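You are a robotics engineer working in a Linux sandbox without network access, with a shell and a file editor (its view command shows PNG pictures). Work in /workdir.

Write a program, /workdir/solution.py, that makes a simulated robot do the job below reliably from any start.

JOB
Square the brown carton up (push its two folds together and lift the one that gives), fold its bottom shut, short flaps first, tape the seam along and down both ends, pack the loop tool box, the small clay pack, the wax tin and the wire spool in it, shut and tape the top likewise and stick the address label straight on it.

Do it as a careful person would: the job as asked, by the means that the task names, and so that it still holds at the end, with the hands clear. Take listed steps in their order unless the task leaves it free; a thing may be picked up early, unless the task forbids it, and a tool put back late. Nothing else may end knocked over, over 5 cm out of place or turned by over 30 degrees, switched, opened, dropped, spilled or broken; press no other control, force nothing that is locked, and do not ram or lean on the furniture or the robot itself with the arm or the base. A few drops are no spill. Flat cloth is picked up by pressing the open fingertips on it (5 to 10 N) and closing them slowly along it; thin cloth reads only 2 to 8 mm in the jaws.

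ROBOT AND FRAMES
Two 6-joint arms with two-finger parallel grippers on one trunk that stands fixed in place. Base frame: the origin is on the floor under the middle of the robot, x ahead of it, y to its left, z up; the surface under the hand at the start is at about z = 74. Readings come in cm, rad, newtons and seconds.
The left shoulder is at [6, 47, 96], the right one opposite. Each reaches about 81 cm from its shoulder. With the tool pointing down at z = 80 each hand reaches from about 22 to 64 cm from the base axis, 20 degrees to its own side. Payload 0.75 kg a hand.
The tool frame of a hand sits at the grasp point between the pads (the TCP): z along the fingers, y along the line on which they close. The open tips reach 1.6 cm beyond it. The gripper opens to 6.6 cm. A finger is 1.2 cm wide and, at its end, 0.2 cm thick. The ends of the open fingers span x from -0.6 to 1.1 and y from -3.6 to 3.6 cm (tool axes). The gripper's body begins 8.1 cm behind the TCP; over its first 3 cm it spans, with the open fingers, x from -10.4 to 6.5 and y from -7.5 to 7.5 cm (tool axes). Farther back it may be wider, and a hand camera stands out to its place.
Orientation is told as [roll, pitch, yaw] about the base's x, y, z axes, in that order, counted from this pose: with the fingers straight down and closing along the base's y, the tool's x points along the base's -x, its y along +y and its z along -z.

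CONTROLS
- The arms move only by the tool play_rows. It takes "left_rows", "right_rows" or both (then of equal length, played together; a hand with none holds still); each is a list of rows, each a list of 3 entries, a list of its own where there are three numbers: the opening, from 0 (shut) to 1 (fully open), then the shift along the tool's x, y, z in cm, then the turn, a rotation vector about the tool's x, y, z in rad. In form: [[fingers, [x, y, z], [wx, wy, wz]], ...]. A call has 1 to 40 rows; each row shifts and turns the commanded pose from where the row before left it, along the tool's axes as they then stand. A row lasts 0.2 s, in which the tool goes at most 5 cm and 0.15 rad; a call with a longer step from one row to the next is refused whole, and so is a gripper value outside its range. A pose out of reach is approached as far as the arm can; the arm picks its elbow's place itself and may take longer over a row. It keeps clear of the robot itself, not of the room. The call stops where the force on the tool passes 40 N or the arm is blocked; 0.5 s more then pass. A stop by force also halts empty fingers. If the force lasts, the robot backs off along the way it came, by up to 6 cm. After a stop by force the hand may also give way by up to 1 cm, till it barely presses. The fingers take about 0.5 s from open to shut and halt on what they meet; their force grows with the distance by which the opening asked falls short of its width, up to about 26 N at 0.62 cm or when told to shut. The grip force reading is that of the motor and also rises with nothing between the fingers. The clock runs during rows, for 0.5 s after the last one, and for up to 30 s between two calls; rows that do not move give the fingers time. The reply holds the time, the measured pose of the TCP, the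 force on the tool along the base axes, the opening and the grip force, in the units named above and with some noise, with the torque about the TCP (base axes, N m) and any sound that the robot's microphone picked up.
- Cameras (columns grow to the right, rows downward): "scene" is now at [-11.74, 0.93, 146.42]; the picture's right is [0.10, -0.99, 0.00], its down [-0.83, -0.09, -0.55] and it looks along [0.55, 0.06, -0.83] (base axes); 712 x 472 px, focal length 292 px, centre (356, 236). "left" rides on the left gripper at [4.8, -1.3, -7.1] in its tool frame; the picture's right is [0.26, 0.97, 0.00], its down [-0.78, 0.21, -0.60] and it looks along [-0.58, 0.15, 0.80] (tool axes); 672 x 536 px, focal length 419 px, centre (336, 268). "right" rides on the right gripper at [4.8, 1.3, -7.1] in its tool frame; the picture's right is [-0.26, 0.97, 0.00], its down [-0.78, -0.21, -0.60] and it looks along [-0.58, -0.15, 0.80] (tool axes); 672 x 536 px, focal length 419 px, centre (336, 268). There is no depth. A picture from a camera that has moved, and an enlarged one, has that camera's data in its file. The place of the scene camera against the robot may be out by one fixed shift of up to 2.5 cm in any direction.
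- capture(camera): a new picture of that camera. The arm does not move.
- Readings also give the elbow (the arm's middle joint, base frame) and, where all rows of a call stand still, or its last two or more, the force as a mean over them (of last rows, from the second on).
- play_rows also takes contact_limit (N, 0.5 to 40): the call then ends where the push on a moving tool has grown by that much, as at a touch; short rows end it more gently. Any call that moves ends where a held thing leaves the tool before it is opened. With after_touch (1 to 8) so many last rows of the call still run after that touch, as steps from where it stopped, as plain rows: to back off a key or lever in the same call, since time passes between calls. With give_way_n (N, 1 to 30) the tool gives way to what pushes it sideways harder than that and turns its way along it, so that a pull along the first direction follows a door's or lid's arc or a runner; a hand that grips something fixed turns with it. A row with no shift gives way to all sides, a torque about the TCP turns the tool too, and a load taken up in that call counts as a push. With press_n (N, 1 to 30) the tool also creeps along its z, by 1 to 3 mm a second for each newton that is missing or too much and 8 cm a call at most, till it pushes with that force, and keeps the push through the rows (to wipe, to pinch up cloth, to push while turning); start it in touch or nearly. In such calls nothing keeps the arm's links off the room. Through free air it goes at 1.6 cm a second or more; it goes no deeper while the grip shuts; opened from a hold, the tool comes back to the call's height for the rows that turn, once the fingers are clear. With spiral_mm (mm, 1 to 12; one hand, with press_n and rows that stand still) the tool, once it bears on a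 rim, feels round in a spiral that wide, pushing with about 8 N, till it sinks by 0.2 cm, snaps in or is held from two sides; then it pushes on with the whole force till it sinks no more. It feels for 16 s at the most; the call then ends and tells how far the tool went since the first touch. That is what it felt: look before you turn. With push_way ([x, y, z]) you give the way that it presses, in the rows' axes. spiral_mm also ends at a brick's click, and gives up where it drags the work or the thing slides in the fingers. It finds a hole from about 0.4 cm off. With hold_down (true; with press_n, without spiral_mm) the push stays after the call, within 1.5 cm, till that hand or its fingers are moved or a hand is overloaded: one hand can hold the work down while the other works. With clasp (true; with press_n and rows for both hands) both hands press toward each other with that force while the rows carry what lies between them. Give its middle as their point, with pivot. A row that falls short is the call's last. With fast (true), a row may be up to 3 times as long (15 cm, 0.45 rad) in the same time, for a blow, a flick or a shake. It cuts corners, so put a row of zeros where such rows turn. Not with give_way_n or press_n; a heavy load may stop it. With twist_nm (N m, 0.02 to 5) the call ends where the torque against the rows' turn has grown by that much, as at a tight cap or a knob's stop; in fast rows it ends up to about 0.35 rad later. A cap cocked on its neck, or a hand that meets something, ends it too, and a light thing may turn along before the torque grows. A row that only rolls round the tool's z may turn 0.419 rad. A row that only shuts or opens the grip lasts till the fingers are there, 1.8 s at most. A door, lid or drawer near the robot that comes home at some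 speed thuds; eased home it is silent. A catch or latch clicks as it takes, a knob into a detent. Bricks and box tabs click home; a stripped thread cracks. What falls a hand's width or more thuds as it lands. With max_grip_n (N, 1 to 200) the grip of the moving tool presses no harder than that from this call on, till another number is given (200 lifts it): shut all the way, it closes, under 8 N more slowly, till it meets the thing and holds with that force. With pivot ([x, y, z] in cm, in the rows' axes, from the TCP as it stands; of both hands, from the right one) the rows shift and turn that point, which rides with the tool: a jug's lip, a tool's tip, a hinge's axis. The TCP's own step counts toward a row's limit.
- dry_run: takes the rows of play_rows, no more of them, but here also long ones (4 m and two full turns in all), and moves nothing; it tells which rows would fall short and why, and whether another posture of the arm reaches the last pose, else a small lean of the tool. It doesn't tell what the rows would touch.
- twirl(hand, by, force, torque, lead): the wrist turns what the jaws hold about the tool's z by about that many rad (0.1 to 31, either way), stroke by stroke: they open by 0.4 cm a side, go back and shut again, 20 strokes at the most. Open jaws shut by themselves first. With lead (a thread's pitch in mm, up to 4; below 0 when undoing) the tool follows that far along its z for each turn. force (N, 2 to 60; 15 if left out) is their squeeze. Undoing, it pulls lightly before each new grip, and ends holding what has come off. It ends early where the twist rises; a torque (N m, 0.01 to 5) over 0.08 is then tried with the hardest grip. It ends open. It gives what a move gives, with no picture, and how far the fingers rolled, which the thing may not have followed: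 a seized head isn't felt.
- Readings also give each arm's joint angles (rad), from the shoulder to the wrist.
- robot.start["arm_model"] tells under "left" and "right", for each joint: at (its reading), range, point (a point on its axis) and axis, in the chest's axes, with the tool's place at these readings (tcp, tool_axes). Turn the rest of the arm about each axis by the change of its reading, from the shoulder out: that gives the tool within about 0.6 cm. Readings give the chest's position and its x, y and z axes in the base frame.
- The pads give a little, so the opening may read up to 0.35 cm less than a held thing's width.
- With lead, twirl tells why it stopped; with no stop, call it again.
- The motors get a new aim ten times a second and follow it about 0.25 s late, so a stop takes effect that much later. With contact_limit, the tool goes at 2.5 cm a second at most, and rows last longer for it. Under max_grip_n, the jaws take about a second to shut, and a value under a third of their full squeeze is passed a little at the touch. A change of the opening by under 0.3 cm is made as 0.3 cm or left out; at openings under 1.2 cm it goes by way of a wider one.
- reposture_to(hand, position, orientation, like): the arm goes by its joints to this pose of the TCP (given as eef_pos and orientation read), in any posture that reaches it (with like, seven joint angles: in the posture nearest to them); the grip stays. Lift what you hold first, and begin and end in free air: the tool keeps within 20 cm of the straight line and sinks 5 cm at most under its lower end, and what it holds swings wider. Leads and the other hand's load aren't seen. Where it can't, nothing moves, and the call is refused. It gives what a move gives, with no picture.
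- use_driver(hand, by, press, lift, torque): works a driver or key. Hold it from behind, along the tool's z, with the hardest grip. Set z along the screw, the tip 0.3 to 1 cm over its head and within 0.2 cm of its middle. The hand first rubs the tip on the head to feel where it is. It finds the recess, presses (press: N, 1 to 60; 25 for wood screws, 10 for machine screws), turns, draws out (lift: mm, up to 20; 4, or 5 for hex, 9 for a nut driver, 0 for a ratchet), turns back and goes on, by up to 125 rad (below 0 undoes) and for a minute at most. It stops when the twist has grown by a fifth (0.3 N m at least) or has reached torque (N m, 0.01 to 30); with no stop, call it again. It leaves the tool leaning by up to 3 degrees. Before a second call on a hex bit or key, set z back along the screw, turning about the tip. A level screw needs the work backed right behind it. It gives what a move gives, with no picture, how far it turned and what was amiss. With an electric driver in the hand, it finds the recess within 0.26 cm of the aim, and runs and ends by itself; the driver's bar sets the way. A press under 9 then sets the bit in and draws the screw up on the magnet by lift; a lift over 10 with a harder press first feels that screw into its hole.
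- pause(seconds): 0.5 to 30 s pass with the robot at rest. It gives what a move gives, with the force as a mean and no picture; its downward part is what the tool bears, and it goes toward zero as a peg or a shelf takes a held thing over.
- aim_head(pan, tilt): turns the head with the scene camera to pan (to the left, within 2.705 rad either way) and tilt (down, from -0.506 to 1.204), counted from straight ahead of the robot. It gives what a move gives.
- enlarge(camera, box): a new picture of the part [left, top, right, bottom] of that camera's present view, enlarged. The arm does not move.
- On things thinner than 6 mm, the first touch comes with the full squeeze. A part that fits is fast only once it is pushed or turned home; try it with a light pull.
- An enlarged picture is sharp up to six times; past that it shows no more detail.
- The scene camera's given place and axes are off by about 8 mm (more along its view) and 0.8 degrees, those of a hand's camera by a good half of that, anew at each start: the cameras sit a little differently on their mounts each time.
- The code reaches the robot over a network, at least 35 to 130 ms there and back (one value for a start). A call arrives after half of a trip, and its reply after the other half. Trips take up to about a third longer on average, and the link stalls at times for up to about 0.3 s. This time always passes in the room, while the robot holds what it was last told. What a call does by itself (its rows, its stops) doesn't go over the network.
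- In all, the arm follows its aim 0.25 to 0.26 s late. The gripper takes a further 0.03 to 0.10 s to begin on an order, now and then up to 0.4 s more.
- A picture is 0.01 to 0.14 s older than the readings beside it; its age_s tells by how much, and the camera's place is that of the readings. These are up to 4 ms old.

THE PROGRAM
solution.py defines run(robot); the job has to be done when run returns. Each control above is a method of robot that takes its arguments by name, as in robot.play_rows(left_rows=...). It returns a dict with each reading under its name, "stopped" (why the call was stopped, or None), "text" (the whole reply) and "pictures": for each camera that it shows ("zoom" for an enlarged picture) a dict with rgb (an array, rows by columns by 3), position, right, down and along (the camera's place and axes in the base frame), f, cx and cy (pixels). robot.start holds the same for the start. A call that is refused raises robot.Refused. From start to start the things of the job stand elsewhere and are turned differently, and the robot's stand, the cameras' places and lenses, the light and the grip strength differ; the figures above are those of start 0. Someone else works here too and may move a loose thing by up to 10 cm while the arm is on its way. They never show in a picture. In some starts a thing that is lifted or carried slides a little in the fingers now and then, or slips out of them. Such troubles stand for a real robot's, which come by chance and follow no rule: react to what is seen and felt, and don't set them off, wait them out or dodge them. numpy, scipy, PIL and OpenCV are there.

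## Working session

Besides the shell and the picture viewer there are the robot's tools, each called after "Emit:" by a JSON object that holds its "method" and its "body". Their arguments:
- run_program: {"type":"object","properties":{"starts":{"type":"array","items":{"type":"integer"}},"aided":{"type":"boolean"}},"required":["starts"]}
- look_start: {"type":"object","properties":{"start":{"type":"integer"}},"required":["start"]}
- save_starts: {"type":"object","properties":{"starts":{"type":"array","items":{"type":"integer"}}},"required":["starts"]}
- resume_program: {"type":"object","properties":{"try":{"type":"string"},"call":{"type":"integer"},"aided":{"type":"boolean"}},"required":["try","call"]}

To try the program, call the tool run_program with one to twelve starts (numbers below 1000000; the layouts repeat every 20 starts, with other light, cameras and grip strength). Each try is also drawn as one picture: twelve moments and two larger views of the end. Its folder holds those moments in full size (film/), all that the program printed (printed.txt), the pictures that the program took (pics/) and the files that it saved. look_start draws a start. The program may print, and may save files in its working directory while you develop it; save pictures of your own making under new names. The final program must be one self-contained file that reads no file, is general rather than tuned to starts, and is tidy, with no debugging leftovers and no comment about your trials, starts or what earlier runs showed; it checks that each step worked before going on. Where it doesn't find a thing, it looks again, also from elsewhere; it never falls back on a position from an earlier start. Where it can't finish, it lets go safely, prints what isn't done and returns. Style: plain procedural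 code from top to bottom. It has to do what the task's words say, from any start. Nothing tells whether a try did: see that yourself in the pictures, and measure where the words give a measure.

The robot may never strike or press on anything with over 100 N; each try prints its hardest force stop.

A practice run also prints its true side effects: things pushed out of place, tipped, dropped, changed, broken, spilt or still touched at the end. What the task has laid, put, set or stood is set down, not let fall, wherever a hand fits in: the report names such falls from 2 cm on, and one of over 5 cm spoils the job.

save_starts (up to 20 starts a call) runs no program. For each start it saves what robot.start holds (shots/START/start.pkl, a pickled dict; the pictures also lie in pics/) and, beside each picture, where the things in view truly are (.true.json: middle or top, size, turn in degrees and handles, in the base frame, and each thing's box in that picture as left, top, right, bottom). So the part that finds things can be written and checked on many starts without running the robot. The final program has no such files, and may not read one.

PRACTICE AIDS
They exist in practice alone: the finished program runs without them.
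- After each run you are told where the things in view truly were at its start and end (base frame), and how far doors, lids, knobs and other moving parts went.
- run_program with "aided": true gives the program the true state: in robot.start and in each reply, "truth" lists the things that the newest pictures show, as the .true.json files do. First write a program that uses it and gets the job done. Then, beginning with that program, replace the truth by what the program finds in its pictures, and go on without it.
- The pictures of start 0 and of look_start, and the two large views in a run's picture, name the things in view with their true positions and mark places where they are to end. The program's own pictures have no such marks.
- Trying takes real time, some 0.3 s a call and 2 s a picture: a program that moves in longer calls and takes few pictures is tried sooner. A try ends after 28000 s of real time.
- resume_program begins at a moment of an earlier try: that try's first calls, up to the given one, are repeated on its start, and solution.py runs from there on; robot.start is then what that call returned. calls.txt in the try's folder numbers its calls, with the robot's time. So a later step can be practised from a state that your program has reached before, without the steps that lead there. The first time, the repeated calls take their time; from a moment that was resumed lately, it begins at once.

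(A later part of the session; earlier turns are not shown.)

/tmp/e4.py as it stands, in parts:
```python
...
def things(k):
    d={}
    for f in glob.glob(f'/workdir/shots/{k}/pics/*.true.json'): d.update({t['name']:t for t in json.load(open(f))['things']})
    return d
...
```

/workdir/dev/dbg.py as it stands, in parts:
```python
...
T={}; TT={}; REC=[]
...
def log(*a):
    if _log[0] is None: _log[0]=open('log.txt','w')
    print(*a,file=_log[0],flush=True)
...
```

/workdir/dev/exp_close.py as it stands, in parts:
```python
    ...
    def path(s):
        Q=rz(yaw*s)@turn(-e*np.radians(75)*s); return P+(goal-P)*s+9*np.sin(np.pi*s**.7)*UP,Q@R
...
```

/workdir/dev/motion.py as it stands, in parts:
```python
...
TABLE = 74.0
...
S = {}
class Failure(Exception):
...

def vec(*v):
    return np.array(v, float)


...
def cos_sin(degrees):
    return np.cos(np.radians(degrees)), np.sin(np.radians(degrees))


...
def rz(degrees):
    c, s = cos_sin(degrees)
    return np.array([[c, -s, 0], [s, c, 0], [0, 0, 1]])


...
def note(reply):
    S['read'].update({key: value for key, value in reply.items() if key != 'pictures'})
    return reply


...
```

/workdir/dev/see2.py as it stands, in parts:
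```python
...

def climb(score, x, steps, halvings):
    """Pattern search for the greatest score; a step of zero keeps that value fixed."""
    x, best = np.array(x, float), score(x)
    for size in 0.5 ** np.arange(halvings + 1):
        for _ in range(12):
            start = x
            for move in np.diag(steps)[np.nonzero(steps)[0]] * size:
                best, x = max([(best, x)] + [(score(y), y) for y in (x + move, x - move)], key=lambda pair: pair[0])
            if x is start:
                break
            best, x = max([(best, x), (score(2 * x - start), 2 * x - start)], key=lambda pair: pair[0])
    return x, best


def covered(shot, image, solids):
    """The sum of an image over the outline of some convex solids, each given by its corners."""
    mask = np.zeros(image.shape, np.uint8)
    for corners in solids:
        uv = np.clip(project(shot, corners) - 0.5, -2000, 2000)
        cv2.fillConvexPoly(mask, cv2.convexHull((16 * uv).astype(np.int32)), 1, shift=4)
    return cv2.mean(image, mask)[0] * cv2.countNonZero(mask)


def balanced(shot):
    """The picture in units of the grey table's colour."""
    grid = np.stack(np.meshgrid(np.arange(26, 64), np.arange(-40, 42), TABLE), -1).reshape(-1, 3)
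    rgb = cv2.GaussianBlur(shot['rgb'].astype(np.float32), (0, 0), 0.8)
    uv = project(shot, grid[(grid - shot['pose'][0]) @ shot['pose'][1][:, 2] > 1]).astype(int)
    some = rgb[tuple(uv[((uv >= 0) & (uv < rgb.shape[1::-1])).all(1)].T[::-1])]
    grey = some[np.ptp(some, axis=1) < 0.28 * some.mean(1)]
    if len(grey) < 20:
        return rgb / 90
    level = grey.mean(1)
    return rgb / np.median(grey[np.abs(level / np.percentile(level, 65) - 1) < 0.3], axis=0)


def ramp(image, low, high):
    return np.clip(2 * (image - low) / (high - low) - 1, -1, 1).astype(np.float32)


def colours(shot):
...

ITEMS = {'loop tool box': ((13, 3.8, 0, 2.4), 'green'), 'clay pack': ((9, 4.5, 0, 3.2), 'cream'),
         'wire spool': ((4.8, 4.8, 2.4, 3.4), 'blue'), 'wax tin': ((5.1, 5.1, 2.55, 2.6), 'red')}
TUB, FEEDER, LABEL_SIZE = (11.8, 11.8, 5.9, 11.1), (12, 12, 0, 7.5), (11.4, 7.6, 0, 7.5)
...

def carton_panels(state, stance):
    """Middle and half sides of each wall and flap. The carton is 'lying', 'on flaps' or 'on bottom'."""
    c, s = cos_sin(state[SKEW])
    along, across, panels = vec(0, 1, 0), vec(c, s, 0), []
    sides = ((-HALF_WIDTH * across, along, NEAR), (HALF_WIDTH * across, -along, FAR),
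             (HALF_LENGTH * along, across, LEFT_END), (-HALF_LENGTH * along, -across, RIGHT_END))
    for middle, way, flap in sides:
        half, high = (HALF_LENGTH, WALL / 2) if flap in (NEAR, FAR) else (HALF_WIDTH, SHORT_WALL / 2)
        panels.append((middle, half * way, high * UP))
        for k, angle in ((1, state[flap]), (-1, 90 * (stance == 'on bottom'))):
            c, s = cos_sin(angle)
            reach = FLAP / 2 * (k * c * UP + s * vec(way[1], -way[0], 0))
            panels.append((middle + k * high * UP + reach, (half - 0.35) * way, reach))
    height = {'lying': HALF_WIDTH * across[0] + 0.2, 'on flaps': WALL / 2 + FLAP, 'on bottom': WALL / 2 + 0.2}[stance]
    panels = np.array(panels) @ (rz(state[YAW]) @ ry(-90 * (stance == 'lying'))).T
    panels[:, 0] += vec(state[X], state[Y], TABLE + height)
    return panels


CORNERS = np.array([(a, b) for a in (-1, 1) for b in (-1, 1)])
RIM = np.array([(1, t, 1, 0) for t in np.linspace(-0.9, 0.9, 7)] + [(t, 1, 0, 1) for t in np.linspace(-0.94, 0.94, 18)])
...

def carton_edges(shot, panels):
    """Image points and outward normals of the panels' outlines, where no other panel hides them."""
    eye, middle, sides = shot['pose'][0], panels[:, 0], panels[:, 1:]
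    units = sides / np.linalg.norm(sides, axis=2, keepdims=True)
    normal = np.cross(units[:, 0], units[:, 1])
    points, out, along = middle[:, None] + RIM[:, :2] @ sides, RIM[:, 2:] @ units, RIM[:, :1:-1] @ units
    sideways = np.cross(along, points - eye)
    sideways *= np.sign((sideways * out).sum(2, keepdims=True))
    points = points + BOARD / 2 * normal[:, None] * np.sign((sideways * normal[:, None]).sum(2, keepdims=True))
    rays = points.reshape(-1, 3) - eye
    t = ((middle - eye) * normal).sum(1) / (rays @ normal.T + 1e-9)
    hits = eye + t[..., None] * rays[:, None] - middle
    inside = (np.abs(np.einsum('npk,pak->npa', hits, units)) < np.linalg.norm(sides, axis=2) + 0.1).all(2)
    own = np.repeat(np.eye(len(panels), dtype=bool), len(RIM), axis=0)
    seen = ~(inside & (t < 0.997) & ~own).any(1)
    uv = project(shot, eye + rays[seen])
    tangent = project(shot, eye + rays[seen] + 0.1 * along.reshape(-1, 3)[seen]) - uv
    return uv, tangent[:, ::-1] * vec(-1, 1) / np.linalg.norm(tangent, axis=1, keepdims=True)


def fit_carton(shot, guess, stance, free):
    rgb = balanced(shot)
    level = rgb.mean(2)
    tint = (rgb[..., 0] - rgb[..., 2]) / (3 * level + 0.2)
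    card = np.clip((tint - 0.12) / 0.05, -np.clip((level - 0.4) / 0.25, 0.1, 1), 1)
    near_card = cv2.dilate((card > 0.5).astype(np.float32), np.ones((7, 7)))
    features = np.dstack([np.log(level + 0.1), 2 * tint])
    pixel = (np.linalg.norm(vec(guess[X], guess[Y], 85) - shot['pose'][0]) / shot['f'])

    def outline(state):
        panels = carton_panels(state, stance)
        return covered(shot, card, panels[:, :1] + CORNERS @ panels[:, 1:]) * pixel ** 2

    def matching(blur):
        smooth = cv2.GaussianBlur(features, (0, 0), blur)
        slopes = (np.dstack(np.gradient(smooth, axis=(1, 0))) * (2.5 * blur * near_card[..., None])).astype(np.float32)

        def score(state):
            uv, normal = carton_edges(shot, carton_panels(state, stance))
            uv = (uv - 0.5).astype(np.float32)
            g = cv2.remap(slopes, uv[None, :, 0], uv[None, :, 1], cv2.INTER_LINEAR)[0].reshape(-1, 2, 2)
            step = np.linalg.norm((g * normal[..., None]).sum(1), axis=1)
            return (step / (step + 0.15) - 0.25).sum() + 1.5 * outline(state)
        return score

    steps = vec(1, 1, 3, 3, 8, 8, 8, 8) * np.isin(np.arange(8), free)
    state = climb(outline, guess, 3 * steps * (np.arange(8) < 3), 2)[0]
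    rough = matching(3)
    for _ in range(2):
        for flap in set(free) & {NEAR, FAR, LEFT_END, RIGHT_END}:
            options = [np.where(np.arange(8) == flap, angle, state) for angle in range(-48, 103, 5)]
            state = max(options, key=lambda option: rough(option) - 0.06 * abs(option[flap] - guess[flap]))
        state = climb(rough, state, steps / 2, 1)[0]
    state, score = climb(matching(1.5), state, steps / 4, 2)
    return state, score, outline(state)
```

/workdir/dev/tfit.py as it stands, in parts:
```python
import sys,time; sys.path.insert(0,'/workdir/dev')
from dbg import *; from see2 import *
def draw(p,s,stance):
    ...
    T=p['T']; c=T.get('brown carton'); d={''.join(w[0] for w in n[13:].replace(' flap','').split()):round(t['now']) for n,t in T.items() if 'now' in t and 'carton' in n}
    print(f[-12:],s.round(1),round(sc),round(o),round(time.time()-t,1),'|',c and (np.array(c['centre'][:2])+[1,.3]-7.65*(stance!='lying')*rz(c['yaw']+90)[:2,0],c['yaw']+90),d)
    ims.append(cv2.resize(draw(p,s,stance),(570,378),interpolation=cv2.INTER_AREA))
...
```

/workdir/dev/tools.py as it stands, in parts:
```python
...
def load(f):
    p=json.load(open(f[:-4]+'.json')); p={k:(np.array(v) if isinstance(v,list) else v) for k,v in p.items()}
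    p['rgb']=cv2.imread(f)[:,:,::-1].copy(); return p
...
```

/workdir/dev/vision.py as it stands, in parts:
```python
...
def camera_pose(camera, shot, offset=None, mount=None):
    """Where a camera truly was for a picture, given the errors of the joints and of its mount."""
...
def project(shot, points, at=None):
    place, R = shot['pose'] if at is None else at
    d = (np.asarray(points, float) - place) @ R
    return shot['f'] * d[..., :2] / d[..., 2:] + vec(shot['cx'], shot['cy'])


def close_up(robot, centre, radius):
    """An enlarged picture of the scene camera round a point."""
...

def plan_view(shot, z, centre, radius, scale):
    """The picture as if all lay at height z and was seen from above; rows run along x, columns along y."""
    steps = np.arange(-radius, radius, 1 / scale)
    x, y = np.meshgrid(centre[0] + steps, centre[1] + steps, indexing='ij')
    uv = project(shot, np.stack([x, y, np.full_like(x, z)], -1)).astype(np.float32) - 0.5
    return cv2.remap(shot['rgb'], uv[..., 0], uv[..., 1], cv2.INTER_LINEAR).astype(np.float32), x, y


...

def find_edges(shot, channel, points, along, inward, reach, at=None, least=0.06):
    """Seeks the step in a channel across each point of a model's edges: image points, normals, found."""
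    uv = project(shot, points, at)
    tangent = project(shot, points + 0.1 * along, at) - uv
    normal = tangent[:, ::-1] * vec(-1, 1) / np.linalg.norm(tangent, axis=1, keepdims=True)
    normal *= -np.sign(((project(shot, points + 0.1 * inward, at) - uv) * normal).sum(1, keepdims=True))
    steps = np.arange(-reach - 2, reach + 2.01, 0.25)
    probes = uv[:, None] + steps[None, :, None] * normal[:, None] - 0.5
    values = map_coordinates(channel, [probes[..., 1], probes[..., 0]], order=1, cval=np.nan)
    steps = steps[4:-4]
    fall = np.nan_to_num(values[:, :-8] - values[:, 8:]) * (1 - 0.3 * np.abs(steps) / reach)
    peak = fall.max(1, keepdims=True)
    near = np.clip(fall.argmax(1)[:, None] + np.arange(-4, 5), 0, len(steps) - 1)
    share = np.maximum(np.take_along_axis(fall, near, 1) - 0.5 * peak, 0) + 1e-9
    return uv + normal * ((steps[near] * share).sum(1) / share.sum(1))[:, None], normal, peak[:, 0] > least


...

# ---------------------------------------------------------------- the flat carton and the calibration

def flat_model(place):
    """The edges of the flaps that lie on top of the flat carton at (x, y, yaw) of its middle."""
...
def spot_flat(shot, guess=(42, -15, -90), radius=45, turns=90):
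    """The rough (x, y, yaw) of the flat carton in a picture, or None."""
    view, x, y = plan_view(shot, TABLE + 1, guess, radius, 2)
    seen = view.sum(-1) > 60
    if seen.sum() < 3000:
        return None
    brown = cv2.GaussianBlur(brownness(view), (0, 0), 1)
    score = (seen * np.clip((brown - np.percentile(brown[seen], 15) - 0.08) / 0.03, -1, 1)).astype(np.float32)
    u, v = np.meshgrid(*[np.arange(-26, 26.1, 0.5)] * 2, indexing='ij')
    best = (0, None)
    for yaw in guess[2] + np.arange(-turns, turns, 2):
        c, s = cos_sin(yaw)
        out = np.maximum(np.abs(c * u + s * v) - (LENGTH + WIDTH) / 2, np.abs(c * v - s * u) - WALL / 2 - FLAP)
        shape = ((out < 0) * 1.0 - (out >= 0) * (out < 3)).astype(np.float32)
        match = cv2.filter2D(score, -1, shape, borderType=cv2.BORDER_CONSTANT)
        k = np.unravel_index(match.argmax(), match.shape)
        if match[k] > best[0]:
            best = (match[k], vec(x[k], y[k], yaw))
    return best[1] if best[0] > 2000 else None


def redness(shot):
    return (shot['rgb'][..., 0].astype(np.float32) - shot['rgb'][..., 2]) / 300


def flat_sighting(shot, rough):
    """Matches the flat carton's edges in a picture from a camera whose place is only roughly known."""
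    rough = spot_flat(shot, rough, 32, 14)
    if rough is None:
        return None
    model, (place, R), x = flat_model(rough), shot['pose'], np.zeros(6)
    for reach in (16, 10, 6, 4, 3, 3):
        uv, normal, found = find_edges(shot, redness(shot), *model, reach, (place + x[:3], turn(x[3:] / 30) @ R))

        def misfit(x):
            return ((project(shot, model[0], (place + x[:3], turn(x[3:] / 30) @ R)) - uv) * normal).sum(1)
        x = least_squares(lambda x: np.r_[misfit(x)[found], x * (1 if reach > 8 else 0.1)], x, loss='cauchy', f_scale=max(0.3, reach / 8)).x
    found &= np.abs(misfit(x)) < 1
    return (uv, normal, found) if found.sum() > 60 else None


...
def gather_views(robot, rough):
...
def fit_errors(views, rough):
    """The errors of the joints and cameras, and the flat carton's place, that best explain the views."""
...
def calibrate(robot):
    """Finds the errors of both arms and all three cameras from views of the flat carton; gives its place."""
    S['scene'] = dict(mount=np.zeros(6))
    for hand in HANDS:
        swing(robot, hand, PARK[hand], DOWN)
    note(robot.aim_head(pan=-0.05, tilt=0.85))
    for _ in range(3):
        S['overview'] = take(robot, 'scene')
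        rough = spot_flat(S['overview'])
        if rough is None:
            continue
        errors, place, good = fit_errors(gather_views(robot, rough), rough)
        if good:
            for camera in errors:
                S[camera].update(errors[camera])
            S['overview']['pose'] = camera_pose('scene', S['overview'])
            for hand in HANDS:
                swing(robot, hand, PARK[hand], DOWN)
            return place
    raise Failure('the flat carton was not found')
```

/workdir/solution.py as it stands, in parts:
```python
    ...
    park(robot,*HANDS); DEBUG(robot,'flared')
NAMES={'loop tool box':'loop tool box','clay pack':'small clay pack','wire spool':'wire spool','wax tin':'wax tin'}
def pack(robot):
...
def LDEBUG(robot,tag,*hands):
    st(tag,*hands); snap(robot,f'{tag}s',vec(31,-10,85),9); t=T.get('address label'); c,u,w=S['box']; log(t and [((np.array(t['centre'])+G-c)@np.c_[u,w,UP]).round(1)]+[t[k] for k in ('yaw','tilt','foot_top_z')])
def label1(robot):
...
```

```bash
cd /workdir && cp -r dev dev_old1 && python3 - <<'E'
v=open('dev/vision.py').read()
a=v.index('def plan_view'); b=v.index('def find_edges')
v=v[:a]+'''def plan_view(shot, image, z, centre, radius):
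    """An image as if all lay at height z and was seen from above, and the place of each half centimetre in it."""
    steps = np.arange(-radius, radius, 0.5)
    grid = np.stack(np.meshgrid(centre[0] + steps, centre[1] + steps, z, indexing='ij'), -1)[:, :, 0]
    uv = project(shot, grid).astype(np.float32) - 0.5
    return cv2.remap(image, uv[..., 0], uv[..., 1], cv2.INTER_LINEAR, borderValue=np.nan), grid


'''+v[b:]
a=v.index("    view, x, y = plan_view(shot, TABLE + 1"); b=v.index("    u, v = np.meshgrid(*[np.arange(-26")
v=v[:a]+'''    rgb = cv2.GaussianBlur(shot['rgb'].astype(np.float32), (0, 0), 1.5)
    brown, grid = plan_view(shot, np.where(rgb.sum(2) > 60, (rgb[..., 0] - rgb[..., 2]) / (rgb.sum(2) + 40), np.nan), TABLE + 1, guess, radius)
    if np.isfinite(brown).sum() < 3000:
        return None
    score = np.nan_to_num(ramp(brown - np.nanpercentile(brown, 15), 0.05, 0.11))
'''+v[b:]
v=v.replace("best = (match[k], vec(x[k], y[k], yaw))","best = (match[k], vec(*grid[k][:2], yaw))")
v=v.replace("""    d = (np.asarray(points, float) - place) @ R
    return shot['f'] * d[..., :2] / d[..., 2:] + vec(shot['cx'], shot['cy'])""","""    d = (np.asarray(points, float) - place) @ R
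    return shot['f'] * d[..., :2] / np.maximum(d[..., 2:], 0.5) + vec(shot['cx'], shot['cy'])""")
v=v.replace("""# ---------------------------------------------------------------- the flat carton and""",'''def climb(score, x, steps, halvings):
    """Pattern search for the greatest score; a step of zero keeps that value fixed."""
    x, best = np.array(x, float), score(x)
    for size in 0.5 ** np.arange(halvings + 1):
        for _ in range(12):
            start = x
            for step in np.diag(steps)[np.nonzero(steps)[0]] * size:
                best, x = max([(best, x)] + [(score(y), y) for y in (x + step, x - step)], key=first)
            if x is start:
                break
            best, x = max([(best, x), (score(2 * x - start), 2 * x - start)], key=first)
    return x, best


def paint(shot, image, solids, value):
    """Fills the outlines of convex solids, each given by its corners."""
    for corners in solids:
        uv = np.clip(project(shot, corners) - 0.5, -3000, 3000)
        cv2.fillConvexPoly(image, cv2.convexHull((16 * uv).astype(np.int32)), value, shift=4)
    return image


def covered(shot, image, solids):
    """The sum and the mean of an image over the outlines of some solids."""
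    mask = paint(shot, np.zeros(image.shape, np.uint8), solids, 1)
    mean = cv2.mean(image, mask)[0]
    return mean * cv2.countNonZero(mask), mean


def balanced(shot):
    """The picture in units of the grey table's colour."""
    grid = np.stack(np.meshgrid(np.arange(30, 62), np.arange(-40, 42), TABLE), -1).reshape(-1, 3)
    rgb = cv2.GaussianBlur(shot['rgb'].astype(np.float32), (0, 0), 0.8)
    uv = project(shot, grid).astype(int)
    some = rgb[tuple(uv[((uv >= 0) & (uv < rgb.shape[1::-1])).all(1)].T[::-1])]
    grey = some[np.ptp(some, axis=1) < 0.28 * some.mean(1)]
    if len(grey) < 20:
        return rgb / 90
    level = grey.mean(1)
    return rgb / np.median(grey[np.abs(level / np.percentile(level, 72) - 1.05) < 0.2], axis=0)


def ramp(image, low, high):
    return np.clip(2 * (image - low) / (high - low) - 1, -1, 1).astype(np.float32)


def colours(shot):
    """For each colour, an image that runs from -1 where it is surely absent to 1 where it surely is."""
    if 'colours' not in shot:
        rgb = balanced(shot)
        level = rgb.mean(2)
        r, g, b = np.moveaxis(rgb / (level[..., None] + 0.15), 2, 0)
        bright, warm = ramp(level, 1.35, 1.75), ramp(r - b, 0.12, 0.28)
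        red, green = ramp(r - 1.7 * g, 0, 0.5), ramp(g - np.maximum(r, b), 0.1, 0.3)
        blue = np.minimum(ramp(b - np.maximum(r, g), 0.25, 0.6), ramp(rgb[..., 2], 0.4, 0.8))
        shot['colours'] = dict(
            red=np.maximum(red, np.minimum(bright, 0)), green=np.maximum(green, np.minimum(bright, 0)),
            blue=np.maximum(blue, np.minimum(bright, 0)), orange=ramp(r - b, 0.85, 1.2),
            cream=np.minimum(np.maximum(bright, np.minimum(warm, 0.5)), -np.maximum(green, ramp(r - 2.2 * g, 0, 0.5))),
            white=np.minimum(ramp(level, 0.4, 2), ramp(r - b, 0.6, 0.3)),
            yellow=np.minimum(ramp(g - b, 0.5, 0.8), ramp(r - g, 0.6, 0.4)),
            brown=np.maximum(ramp(r - b, 0.2, 0.5), -np.clip((level - 0.35) / 0.25, 0.1, 1)),
            shades=np.dstack([np.log(level + 0.1), 0.7 * (r - b)]))
    return shot['colours']


# ---------------------------------------------------------------- the flat carton and''')
v=v.replace("def flat_sighting(",'''def find_flat(robot, guess):
    for radius in (23, 34):
        shot = close_up(robot, vec(*guess[:2], TABLE), radius)
        place = spot_flat(shot, guess, radius + 17, 2 * radius)
        if place is None:
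            continue
        for reach in (12, 6, 3):
            uv, normal, found = find_edges(shot, redness(shot), *flat_model(place), reach)
            place = least_squares(lambda x: ((project(shot, flat_model(x)[0]) - uv) * normal).sum(1) * found, place, loss='cauchy').x
        if found.sum() > 50:
            return place
    raise Failure('the flat carton was not found')


def flat_sighting(''')
v=v.replace("""        errors, place, good = fit_errors(gather_views(robot, rough), rough)
        if good:""","""        rough = find_flat(robot, rough)
        views = gather_views(robot, rough)
        if np.abs(find_flat(robot, rough) - rough).max() > 0.7:
            continue
        errors, place, good = fit_errors(views, rough)
        if good:""")
v+='''

# ---------------------------------------------------------------- the things on the table
# A size is (length, width, rounding, height); a thing is its place (x, y, yaw) followed by its size.

ITEMS = {'loop tool box': ((13, 3.8, 0, 2.4), 'green'), 'clay pack': ((9, 4.5, 0, 3.2), 'cream'),
         'wire spool': ((4.8, 4.8, 2.4, 3.4), 'blue'), 'wax tin': ((5.1, 5.1, 2.55, 2.6), 'red')}
TUB, FEEDER, LABEL = (11.8, 11.8, 5.9, 11.1), (12, 12, 0, 7.5), (11.4, 7.6, 0, 7.5)
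GUN = {'roll': ((7.9, 2.6), (10.5, 10.5, 5.25, 5.3), 0.5), 'handle': ((-4.65, -0.1), (12.5, 2, 0, 4.4), 1.4)}
CORNERS = np.array([(a, b) for a in (-1, 1) for b in (-1, 1)])


def beyond(place, ahead, aside=0):
    return vec(*place[:3]) + rz(place[2]) @ vec(ahead, aside, 0)


def beside(points, thing):
    """How far points lie outside a thing's footprint."""
    x, y, yaw, length, wide, rounding = thing[:6]
    local = np.abs((points[..., :2] - vec(x, y)) @ rz(yaw)[:2, :2]) - vec(length, wide) / 2 + rounding
    return np.linalg.norm(np.maximum(local, 0), axis=-1) + np.minimum(local.max(-1), 0) - rounding


def clearance(points, names):
    return min(np.maximum(beside(points, S['things'][name]), points[:, 2] - TABLE - S['things'][name][6]).min() for name in names)


def others(*names):
    return [name for name in S['things'] if name not in names]


def solid(thing, foot=0):
    """The corners of a block, or of a can if it has a rounding."""
    x, y, yaw, length, wide, rounding, high = thing
    rim = np.array(cos_sin(np.arange(0, 360, 15))).T * rounding if rounding else CORNERS * vec(length, wide) / 2
    return np.vstack([np.c_[rim, np.full(len(rim), z)] for z in (foot, high)]) @ rz(yaw).T + vec(x, y, TABLE)


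def spot(shot, image, size, z, centre, radius, hollow=99):
    """How well a footprint at height z fills a colour that ends round it, and the place where it does so best."""
    view, grid = plan_view(shot, image, z, centre, radius + size[0] / 2)
    reach = int(np.hypot(*size[:2])) + 7
    patch, found = np.stack(np.meshgrid(*[np.arange(-reach, reach + 1) / 2] * 2, indexing='ij'), -1), []
    for yaw in range(-80, 100, 180 if size[2] else 10):
        out = beside(patch, (0, 0, yaw, *size))
        inside, ring = (out < 0) & (out > -hollow), (out > 0.7) & (out < 3)
        match = cv2.filter2D(np.nan_to_num(view, nan=-0.3), -1, (inside / inside.sum() - ring / ring.sum()) / 2)
        k = np.unravel_index(match.argmax(), match.shape)
        found.append((match[k], vec(*grid[k][:2], yaw)))
    return max(found, key=first)


def fit_solids(shot, image, solids, guess, turns=True):
    return climb(lambda x: covered(shot, image, solids(x))[0], guess, vec(1, 1, 6 * turns), 4)[0]


def item_colour(shot, name):
    hidden = [solid(np.add(S['things'][other], (0, 0, 0, 1, 1, 0.5 * (other == 'tub'), 0.3)), 7 * (other == 'label'))
              for other in ('tub', 'label', 'carton') if other in S['things']]
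    return paint(shot, colours(shot)[ITEMS[name][1]].copy(), hidden, -0.1)


def find_item(shot, name, centre, radius):
    size, image = ITEMS[name][0], item_colour(shot, name)
    match, place = spot(shot, image, size, TABLE + 0.7 * size[3], centre, radius)
    if match > 0.55:
        S['things'][name] = (*fit_solids(shot, image, lambda x: [solid((*x, *size))], place, not size[2]), *size)
    DEBUG(None, 'item', name, match, shot)
    return match > 0.55


def find_label(shot, centre, radius):
    white = colours(shot)['white']
    match, place = spot(shot, white, LABEL, TABLE + LABEL[3], centre, radius)
    if match > 0.55:
        place = fit_solids(shot, white, lambda x: [solid((*x, *LABEL), LABEL[3])], place)
        S['things'].update(label=(*place, *LABEL), feeder=(*beyond(place, 2), *FEEDER))
    DEBUG(None, 'item', 'label', match, shot)
    return match > 0.55


def find_gun(shot, centre, radius):
    """Finds the tape gun; its place is that of the grip on its handle."""
    def parts(place):
        return [solid((*beyond(place, *offset), *size), foot) for offset, size, foot in GUN.values()]

    orange = colours(shot)['orange']
    match, roll = spot(shot, orange, GUN['roll'][1], TABLE + 4, centre, radius)
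    places = [beyond((*roll[:2], yaw), *np.negative(GUN['roll'][0])) for yaw in range(-90, 91, 4)]
    place = fit_solids(shot, orange, parts, max(places, key=lambda x: covered(shot, orange, parts(x))[0]))
    found = match > 0.55 and covered(shot, orange, parts(place)[1:])[1] > 0.2
    if found:
        S['gun'] = place
        S['things'].update({name: (*beyond(place, *offset), *size) for name, (offset, size, _) in GUN.items()})
    DEBUG(None, 'item', 'gun', match, shot)
    return found


def find_tub(shot, centre, radius):
    match, place = spot(shot, colours(shot)['yellow'], TUB, TABLE + TUB[3], centre, radius, hollow=1)
    if match > 0.25:
        S['things']['tub'] = (*place, *TUB)
    return match > 0.25


def table_edge(shot):
    """The x of the table's front edge: its brown rim, or the robot's own deck where that hides it."""
    view, grid = plan_view(shot, colours(shot)['brown'], TABLE, (28, 15), 30)
    brown = np.nanpercentile(view[44:76], 35, axis=1)
    return grid[44 + brown.argmax(), 0, 0] + 1 if brown.max() > 0 else 22


# ---------------------------------------------------------------- the opened carton
# Its state is its place, its skew and the angles of the four upper flaps, counted inward from upright.

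HALF_LENGTH, HALF_WIDTH = 11.15, 7.65
X, Y, YAW, SKEW, NEAR, FAR, LEFT_END, RIGHT_END = range(8)
RIM = np.array([(1, t, 1, 0) for t in np.linspace(-0.9, 0.9, 7)] + [(t, 1, 0, 1) for t in np.linspace(-0.94, 0.94, 18)])
RIM = np.vstack([RIM, -RIM])


'''
s2=open('dev/see2.py').read()
v+=s2[s2.index('def carton_panels'):s2.index('CORNERS = np.array([(a, b)')]+s2[s2.index('def carton_edges'):s2.index('def fit_carton')]
v+='''def fit_carton(shot, guess, stance, free):
    """The state that best fits the carton's outline and edges, the share of those edges that show, and how brown it is."""
    brown, shades = colours(shot)['brown'], colours(shot)['shades']
    near_card = cv2.dilate((brown > 0.5).astype(np.float32), np.ones((7, 7)))[..., None]
    pixel = np.linalg.norm(vec(guess[X], guess[Y], 85) - shot['pose'][0]) / shot['f']

    def slopes(blur):
        return (np.dstack(np.gradient(cv2.GaussianBlur(shades, (0, 0), blur), axis=(1, 0))) * 2.5 * blur * near_card).astype(np.float32)

    def outline(state):
        panels = carton_panels(state, stance)
        return covered(shot, brown, panels[:, :1] + CORNERS @ panels[:, 1:])

    def edges(state, slope):
        uv, normal = carton_edges(shot, carton_panels(state, stance))
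        g = cv2.remap(slope, (uv - 0.5).astype(np.float32)[None], None, cv2.INTER_LINEAR)[0].reshape(-1, 2, 2)
        step = np.linalg.norm((g * normal[..., None]).sum(1), axis=1)
        return step / (step + 0.15)

    def score(state, slope):
        return (edges(state, slope) - 0.25).sum() + 1.5 * pixel ** 2 * outline(state)[0]

    index, rough, fine = np.arange(8), slopes(3), slopes(1.5)
    steps = vec(1, 1, 3, 3, 8, 8, 8, 8) * np.isin(index, free)
    state = climb(lambda x: outline(x)[0], guess, 3 * steps * (index < (4 if stance == 'lying' else 3)), 2)[0]
    for _ in range(2):
        for flap in index[NEAR:][steps[NEAR:] > 0]:
            options = [np.where(index == flap, angle, state) for angle in range(-48, 103, 5)]
            state = max(options, key=lambda x: score(x, rough) - 0.1 * abs(x[flap] - guess[flap]))
        state = climb(lambda x: score(x, rough), state, steps / 2, 1)[0]
    state = climb(lambda x: score(x, fine), state, steps / 4, 2)[0]
    return state, edges(state, fine).mean(), outline(state)[1]


def DEBUG(robot, *a, **k): pass
'''
open('dev/vision.py','w').write(v)
m=open('dev/motion.py').read()
m=m.replace("def vec(*v):","def first(row):\n    return row[0]\n\n\ndef vec(*v):")
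open('dev/motion.py','w').write(m)
E
sed -i 's/; from see2 import \*//' dev/tfit.py; sed -i 's/round(sc),round(o)/round(sc,2),round(o,2)/' dev/tfit.py; python3 dev/tfit.py | cut -c1-150
cat > dev/tthings.py <<'E'
import sys,glob,pickle,time; sys.path.insert(0,'/workdir/dev')
from dbg import *; import vision; from layouts import things
N={'loop tool box':'loop tool box','clay pack':'small clay pack','wire spool':'wire spool','wax tin':'wax tin','label':'address label'}
def D(r,k,n,m,s): print(f'{n[:4]} {m:.2f}',end=' ')
vision.DEBUG=D
for k in range(20):
    S['scene']=dict(mount=np.zeros(6)); S['things']={}
    p=pickle.load(open(f'/workdir/shots/{k}/start.pkl','rb'))['pictures']['scene']; p['pose']=camera_pose('scene',p); T=things(k); print(k,end=' ')
    find_tub(p,(45,45),14); find_label(p,(52,15),16); flat=spot_flat(p); S['things']['carton']=(*flat,37,25,0,1.2); find_gun(p,(52,-45),14)
    for n in ITEMS: find_item(p,n,(44,22),24)
    E=np.array([np.subtract(S['things'][n][:2],T[N[n]]['centre'][:2]) for n in N if n in S['things']]); print('spread',np.abs(E-np.median(E,0)).max().round(1),'edge',(table_edge(p)-np.median(E,0)[0]).round(1),S['gun'].round(0))
E
python3 dev/tthings.py
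```

```text
/s/0133_rest [36.9 -5.2  8.9 -3.2  0.   0.   0.   0. ] 0.63 0.99 0.3 | (array([36.8, -4.8]), 8.0) {'lw': 86, 'lt': 0, 'lb': 0, 'bw': 94, 'bt': 0, 'bb'
/s/0142_down [ 37.2 -12.4  15.4  -4.3  -1.5   2.5  -1.    1. ] 0.56 0.94 1.2 | (array([ 22.01, -15.68]), 15.0) {'bb': 0, 'bw': 95, 'rb': 0, 'lb': 0, '
/0162_flared [ 33.9 -10.2  11.   -9.4 -10.  -12.   58.5  -0.5] 0.46 0.6 1.6 | (array([ 18.87, -11.73]), 10.0) {'fb': -11, 'lb': 0, 'bb': -11, 'rb': 0,
t6/s/0391_up [ 34.3 -10.4   9.5   1.7   0.    1.    0.5   0. ] 0.63 0.99 1.3 | (array([ 34.44, -10.1 ]), 9.0) {'rt': 0}
/0413_flared [ 33.7  -6.6  18.5   1.9 -19.  -20.5  -1.5  -1. ] 0.63 0.99 1.1 | (array([33.78, -6.24]), 17.0) {}
t6/s/0455_in [ 33.8  -6.5  18.6   1.5 -19.  -20.5  -1.   -1. ] 0.63 0.81 1.1 | (array([33.98, -6.14]), 17.0) {}
/s/0523_rest [ 33.1  -4.7  26.2   2.2 -13.5 -21.   99.5  92. ] 0.51 0.64 1.3 | (array([33.17, -4.33]), 25.0) {'lt': 99, 'rt': 95, 'bt': -14, 'lw': 88,
0563_pressed [ 33.4 -10.2   9.5   2.1  71.5  52.   90.   90. ] 0.66 0.94 0.7 | (array([33.44, -9.9 ]), 9.0) {'ft': 53, 'lt': 99, 'bt': 52, 'rt': 95, '
/s/0571_held [ 33.2 -10.2   9.7   0.8  90.   88.5  90.   90. ] 0.56 0.9 0.7 | (array([33.44, -9.9 ]), 9.0) {'lt': 99, 'lw': 88, 'ft': 91, 'bt': 90, 'b
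0 labe 0.89 gun 0.65 loop 0.81 clay 0.76 wire 0.93 wax  0.72 spread 48.5 edge 25.2 [ 45. -40.   5.]
1 labe 0.84 gun 0.67 loop 0.78 clay 0.90 wire 0.90 wax  0.75 spread 0.2 edge 26.0 [ 42. -50.   4.]
2 labe 0.78 gun 0.68 loop 0.95 clay 0.83 wire 0.72 wax  0.76 spread 0.6 edge 30.2 [ 53. -51.   4.]
3 labe 0.94 gun 0.67 loop 0.93 clay 0.85 wire 0.95 wax  0.74 spread 0.5 edge 25.8 [ 46. -50.   5.]
4 labe 0.89 gun 0.67 loop 0.91 clay 0.68 wire 0.94 wax  0.68 spread 31.9 edge 25.2 [ 47. -50.   5.]
5 labe 0.89 gun 0.68 loop 0.97 clay 0.94 wire 0.94 wax  0.65 spread 42.3 edge 18.8 [ 43. -45.   5.]
6 labe 0.90 gun 0.69 loop 0.82 clay 0.90 wire 0.93 wax  0.69 spread 0.3 edge 23.0 [ 39. -47.   6.]
7 labe 0.89 gun 0.68 loop 0.96 clay 0.78 wire 0.93 wax  0.67 spread 0.5 edge 21.6 [ 41. -44.   5.]
8 labe 0.76 gun 0.70 loop 0.74 clay 0.93 wire 0.92 wax  0.75 spread 1.6 edge 19.4 [ 41. -56.   5.]
9 labe 0.87 gun 0.66 loop 0.86 clay 0.70 wire 0.92 wax  0.72 spread 0.3 edge 22.2 [ 39. -46.   5.]
10 labe 0.96 gun 0.70 loop 0.91 clay 0.88 wire 0.94 wax  0.73 spread 0.5 edge 22.0 [ 40. -46.   5.]
11 labe 0.92 gun 0.67 loop 0.88 clay 0.89 wire 0.93 wax  0.75 spread 0.4 edge 30.4 [ 49. -42.   4.]
12 labe 0.81 gun 0.68 loop 0.88 clay 0.91 wire 0.94 wax  0.73 spread 0.4 edge 26.2 [ 42. -47.   5.]
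13 labe 0.89 gun 0.67 loop 0.89 clay 0.73 wire 0.92 wax  0.72 spread 29.0 edge 26.8 [ 42. -47.   4.]
14 labe 0.93 gun 0.68 loop 0.90 clay 0.85 wire 0.93 wax  0.73 spread 0.3 edge 25.8 [ 44. -49.   4.]
15 labe 0.89 gun 0.67 loop 0.92 clay 0.83 wire 0.93 wax  0.71 spread 0.7 edge 19.8 [ 43. -52.   5.]
16 labe 0.91 gun 0.69 loop 0.95 clay 0.90 wire 0.94 wax  0.69 spread 0.2 edge 26.0 [ 44. -48.   4.]
17 labe 0.91 gun 0.67 loop 0.87 clay 0.87 wire 0.93 wax  0.71 spread 0.2 edge 25.8 [ 44. -48.   4.]
18 labe 0.84 gun 0.69 loop 0.82 clay 0.90 wire 0.90 wax  0.71 spread 0.4 edge 25.9 [ 42. -50.   4.]
19 labe 0.91 gun 0.69 loop 0.59 clay 0.70 wire 0.94 wax  0.70 spread 0.5 edge 24.0 [ 36. -44.   4.]
```

```bash
cd /workdir && python3 - <<'E'
v=open('dev/vision.py').read()
v=v.replace("""    view, grid = plan_view(shot, image, z, centre, radius + size[0] / 2)
    reach = int(np.hypot(*size[:2])) + 7
""","""    reach = int(np.hypot(*size[:2])) + 7
    view, grid = plan_view(shot, image, z, centre, radius + reach / 2)
""").replace("""ring / ring.sum()) / 2)
        k = np.unravel_index(match.argmax(), match.shape)
        found.append((match[k], vec(*grid[k][:2], yaw)))""","""ring / ring.sum()) / 2)
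        match = match[reach:-reach, reach:-reach]
        k = np.unravel_index(match.argmax(), match.shape)
        found.append((match[k], vec(*grid[reach:, reach:][k][:2], yaw)))""")
open('dev/vision.py','w').write(v)
t=open('dev/tthings.py').read()
t+="    if np.abs(E-np.median(E,0)).max()>1: print(E.round(0).tolist())\n"
open('dev/tthings.py','w').write(t)
E
python3 dev/tthings.py | grep -B1 '^\['
```

```text
4 labe 0.89 gun 0.67 loop 0.91 clay 0.67 wire 0.94 wax  0.68 spread 31.9 edge 25.2 [ 47. -50.   5.]
[[1.0, 2.0], [28.0, -30.0], [1.0, 2.0], [1.0, 2.0], [1.0, 3.0]]
--
8 labe 0.76 gun 0.69 loop 0.74 clay 0.93 wire 0.92 wax  0.74 spread 1.5 edge 19.5 [ 41. -56.   5.]
[[3.0, 1.0], [2.0, 1.0], [3.0, 1.0], [3.0, 1.0], [3.0, -1.0]]
```

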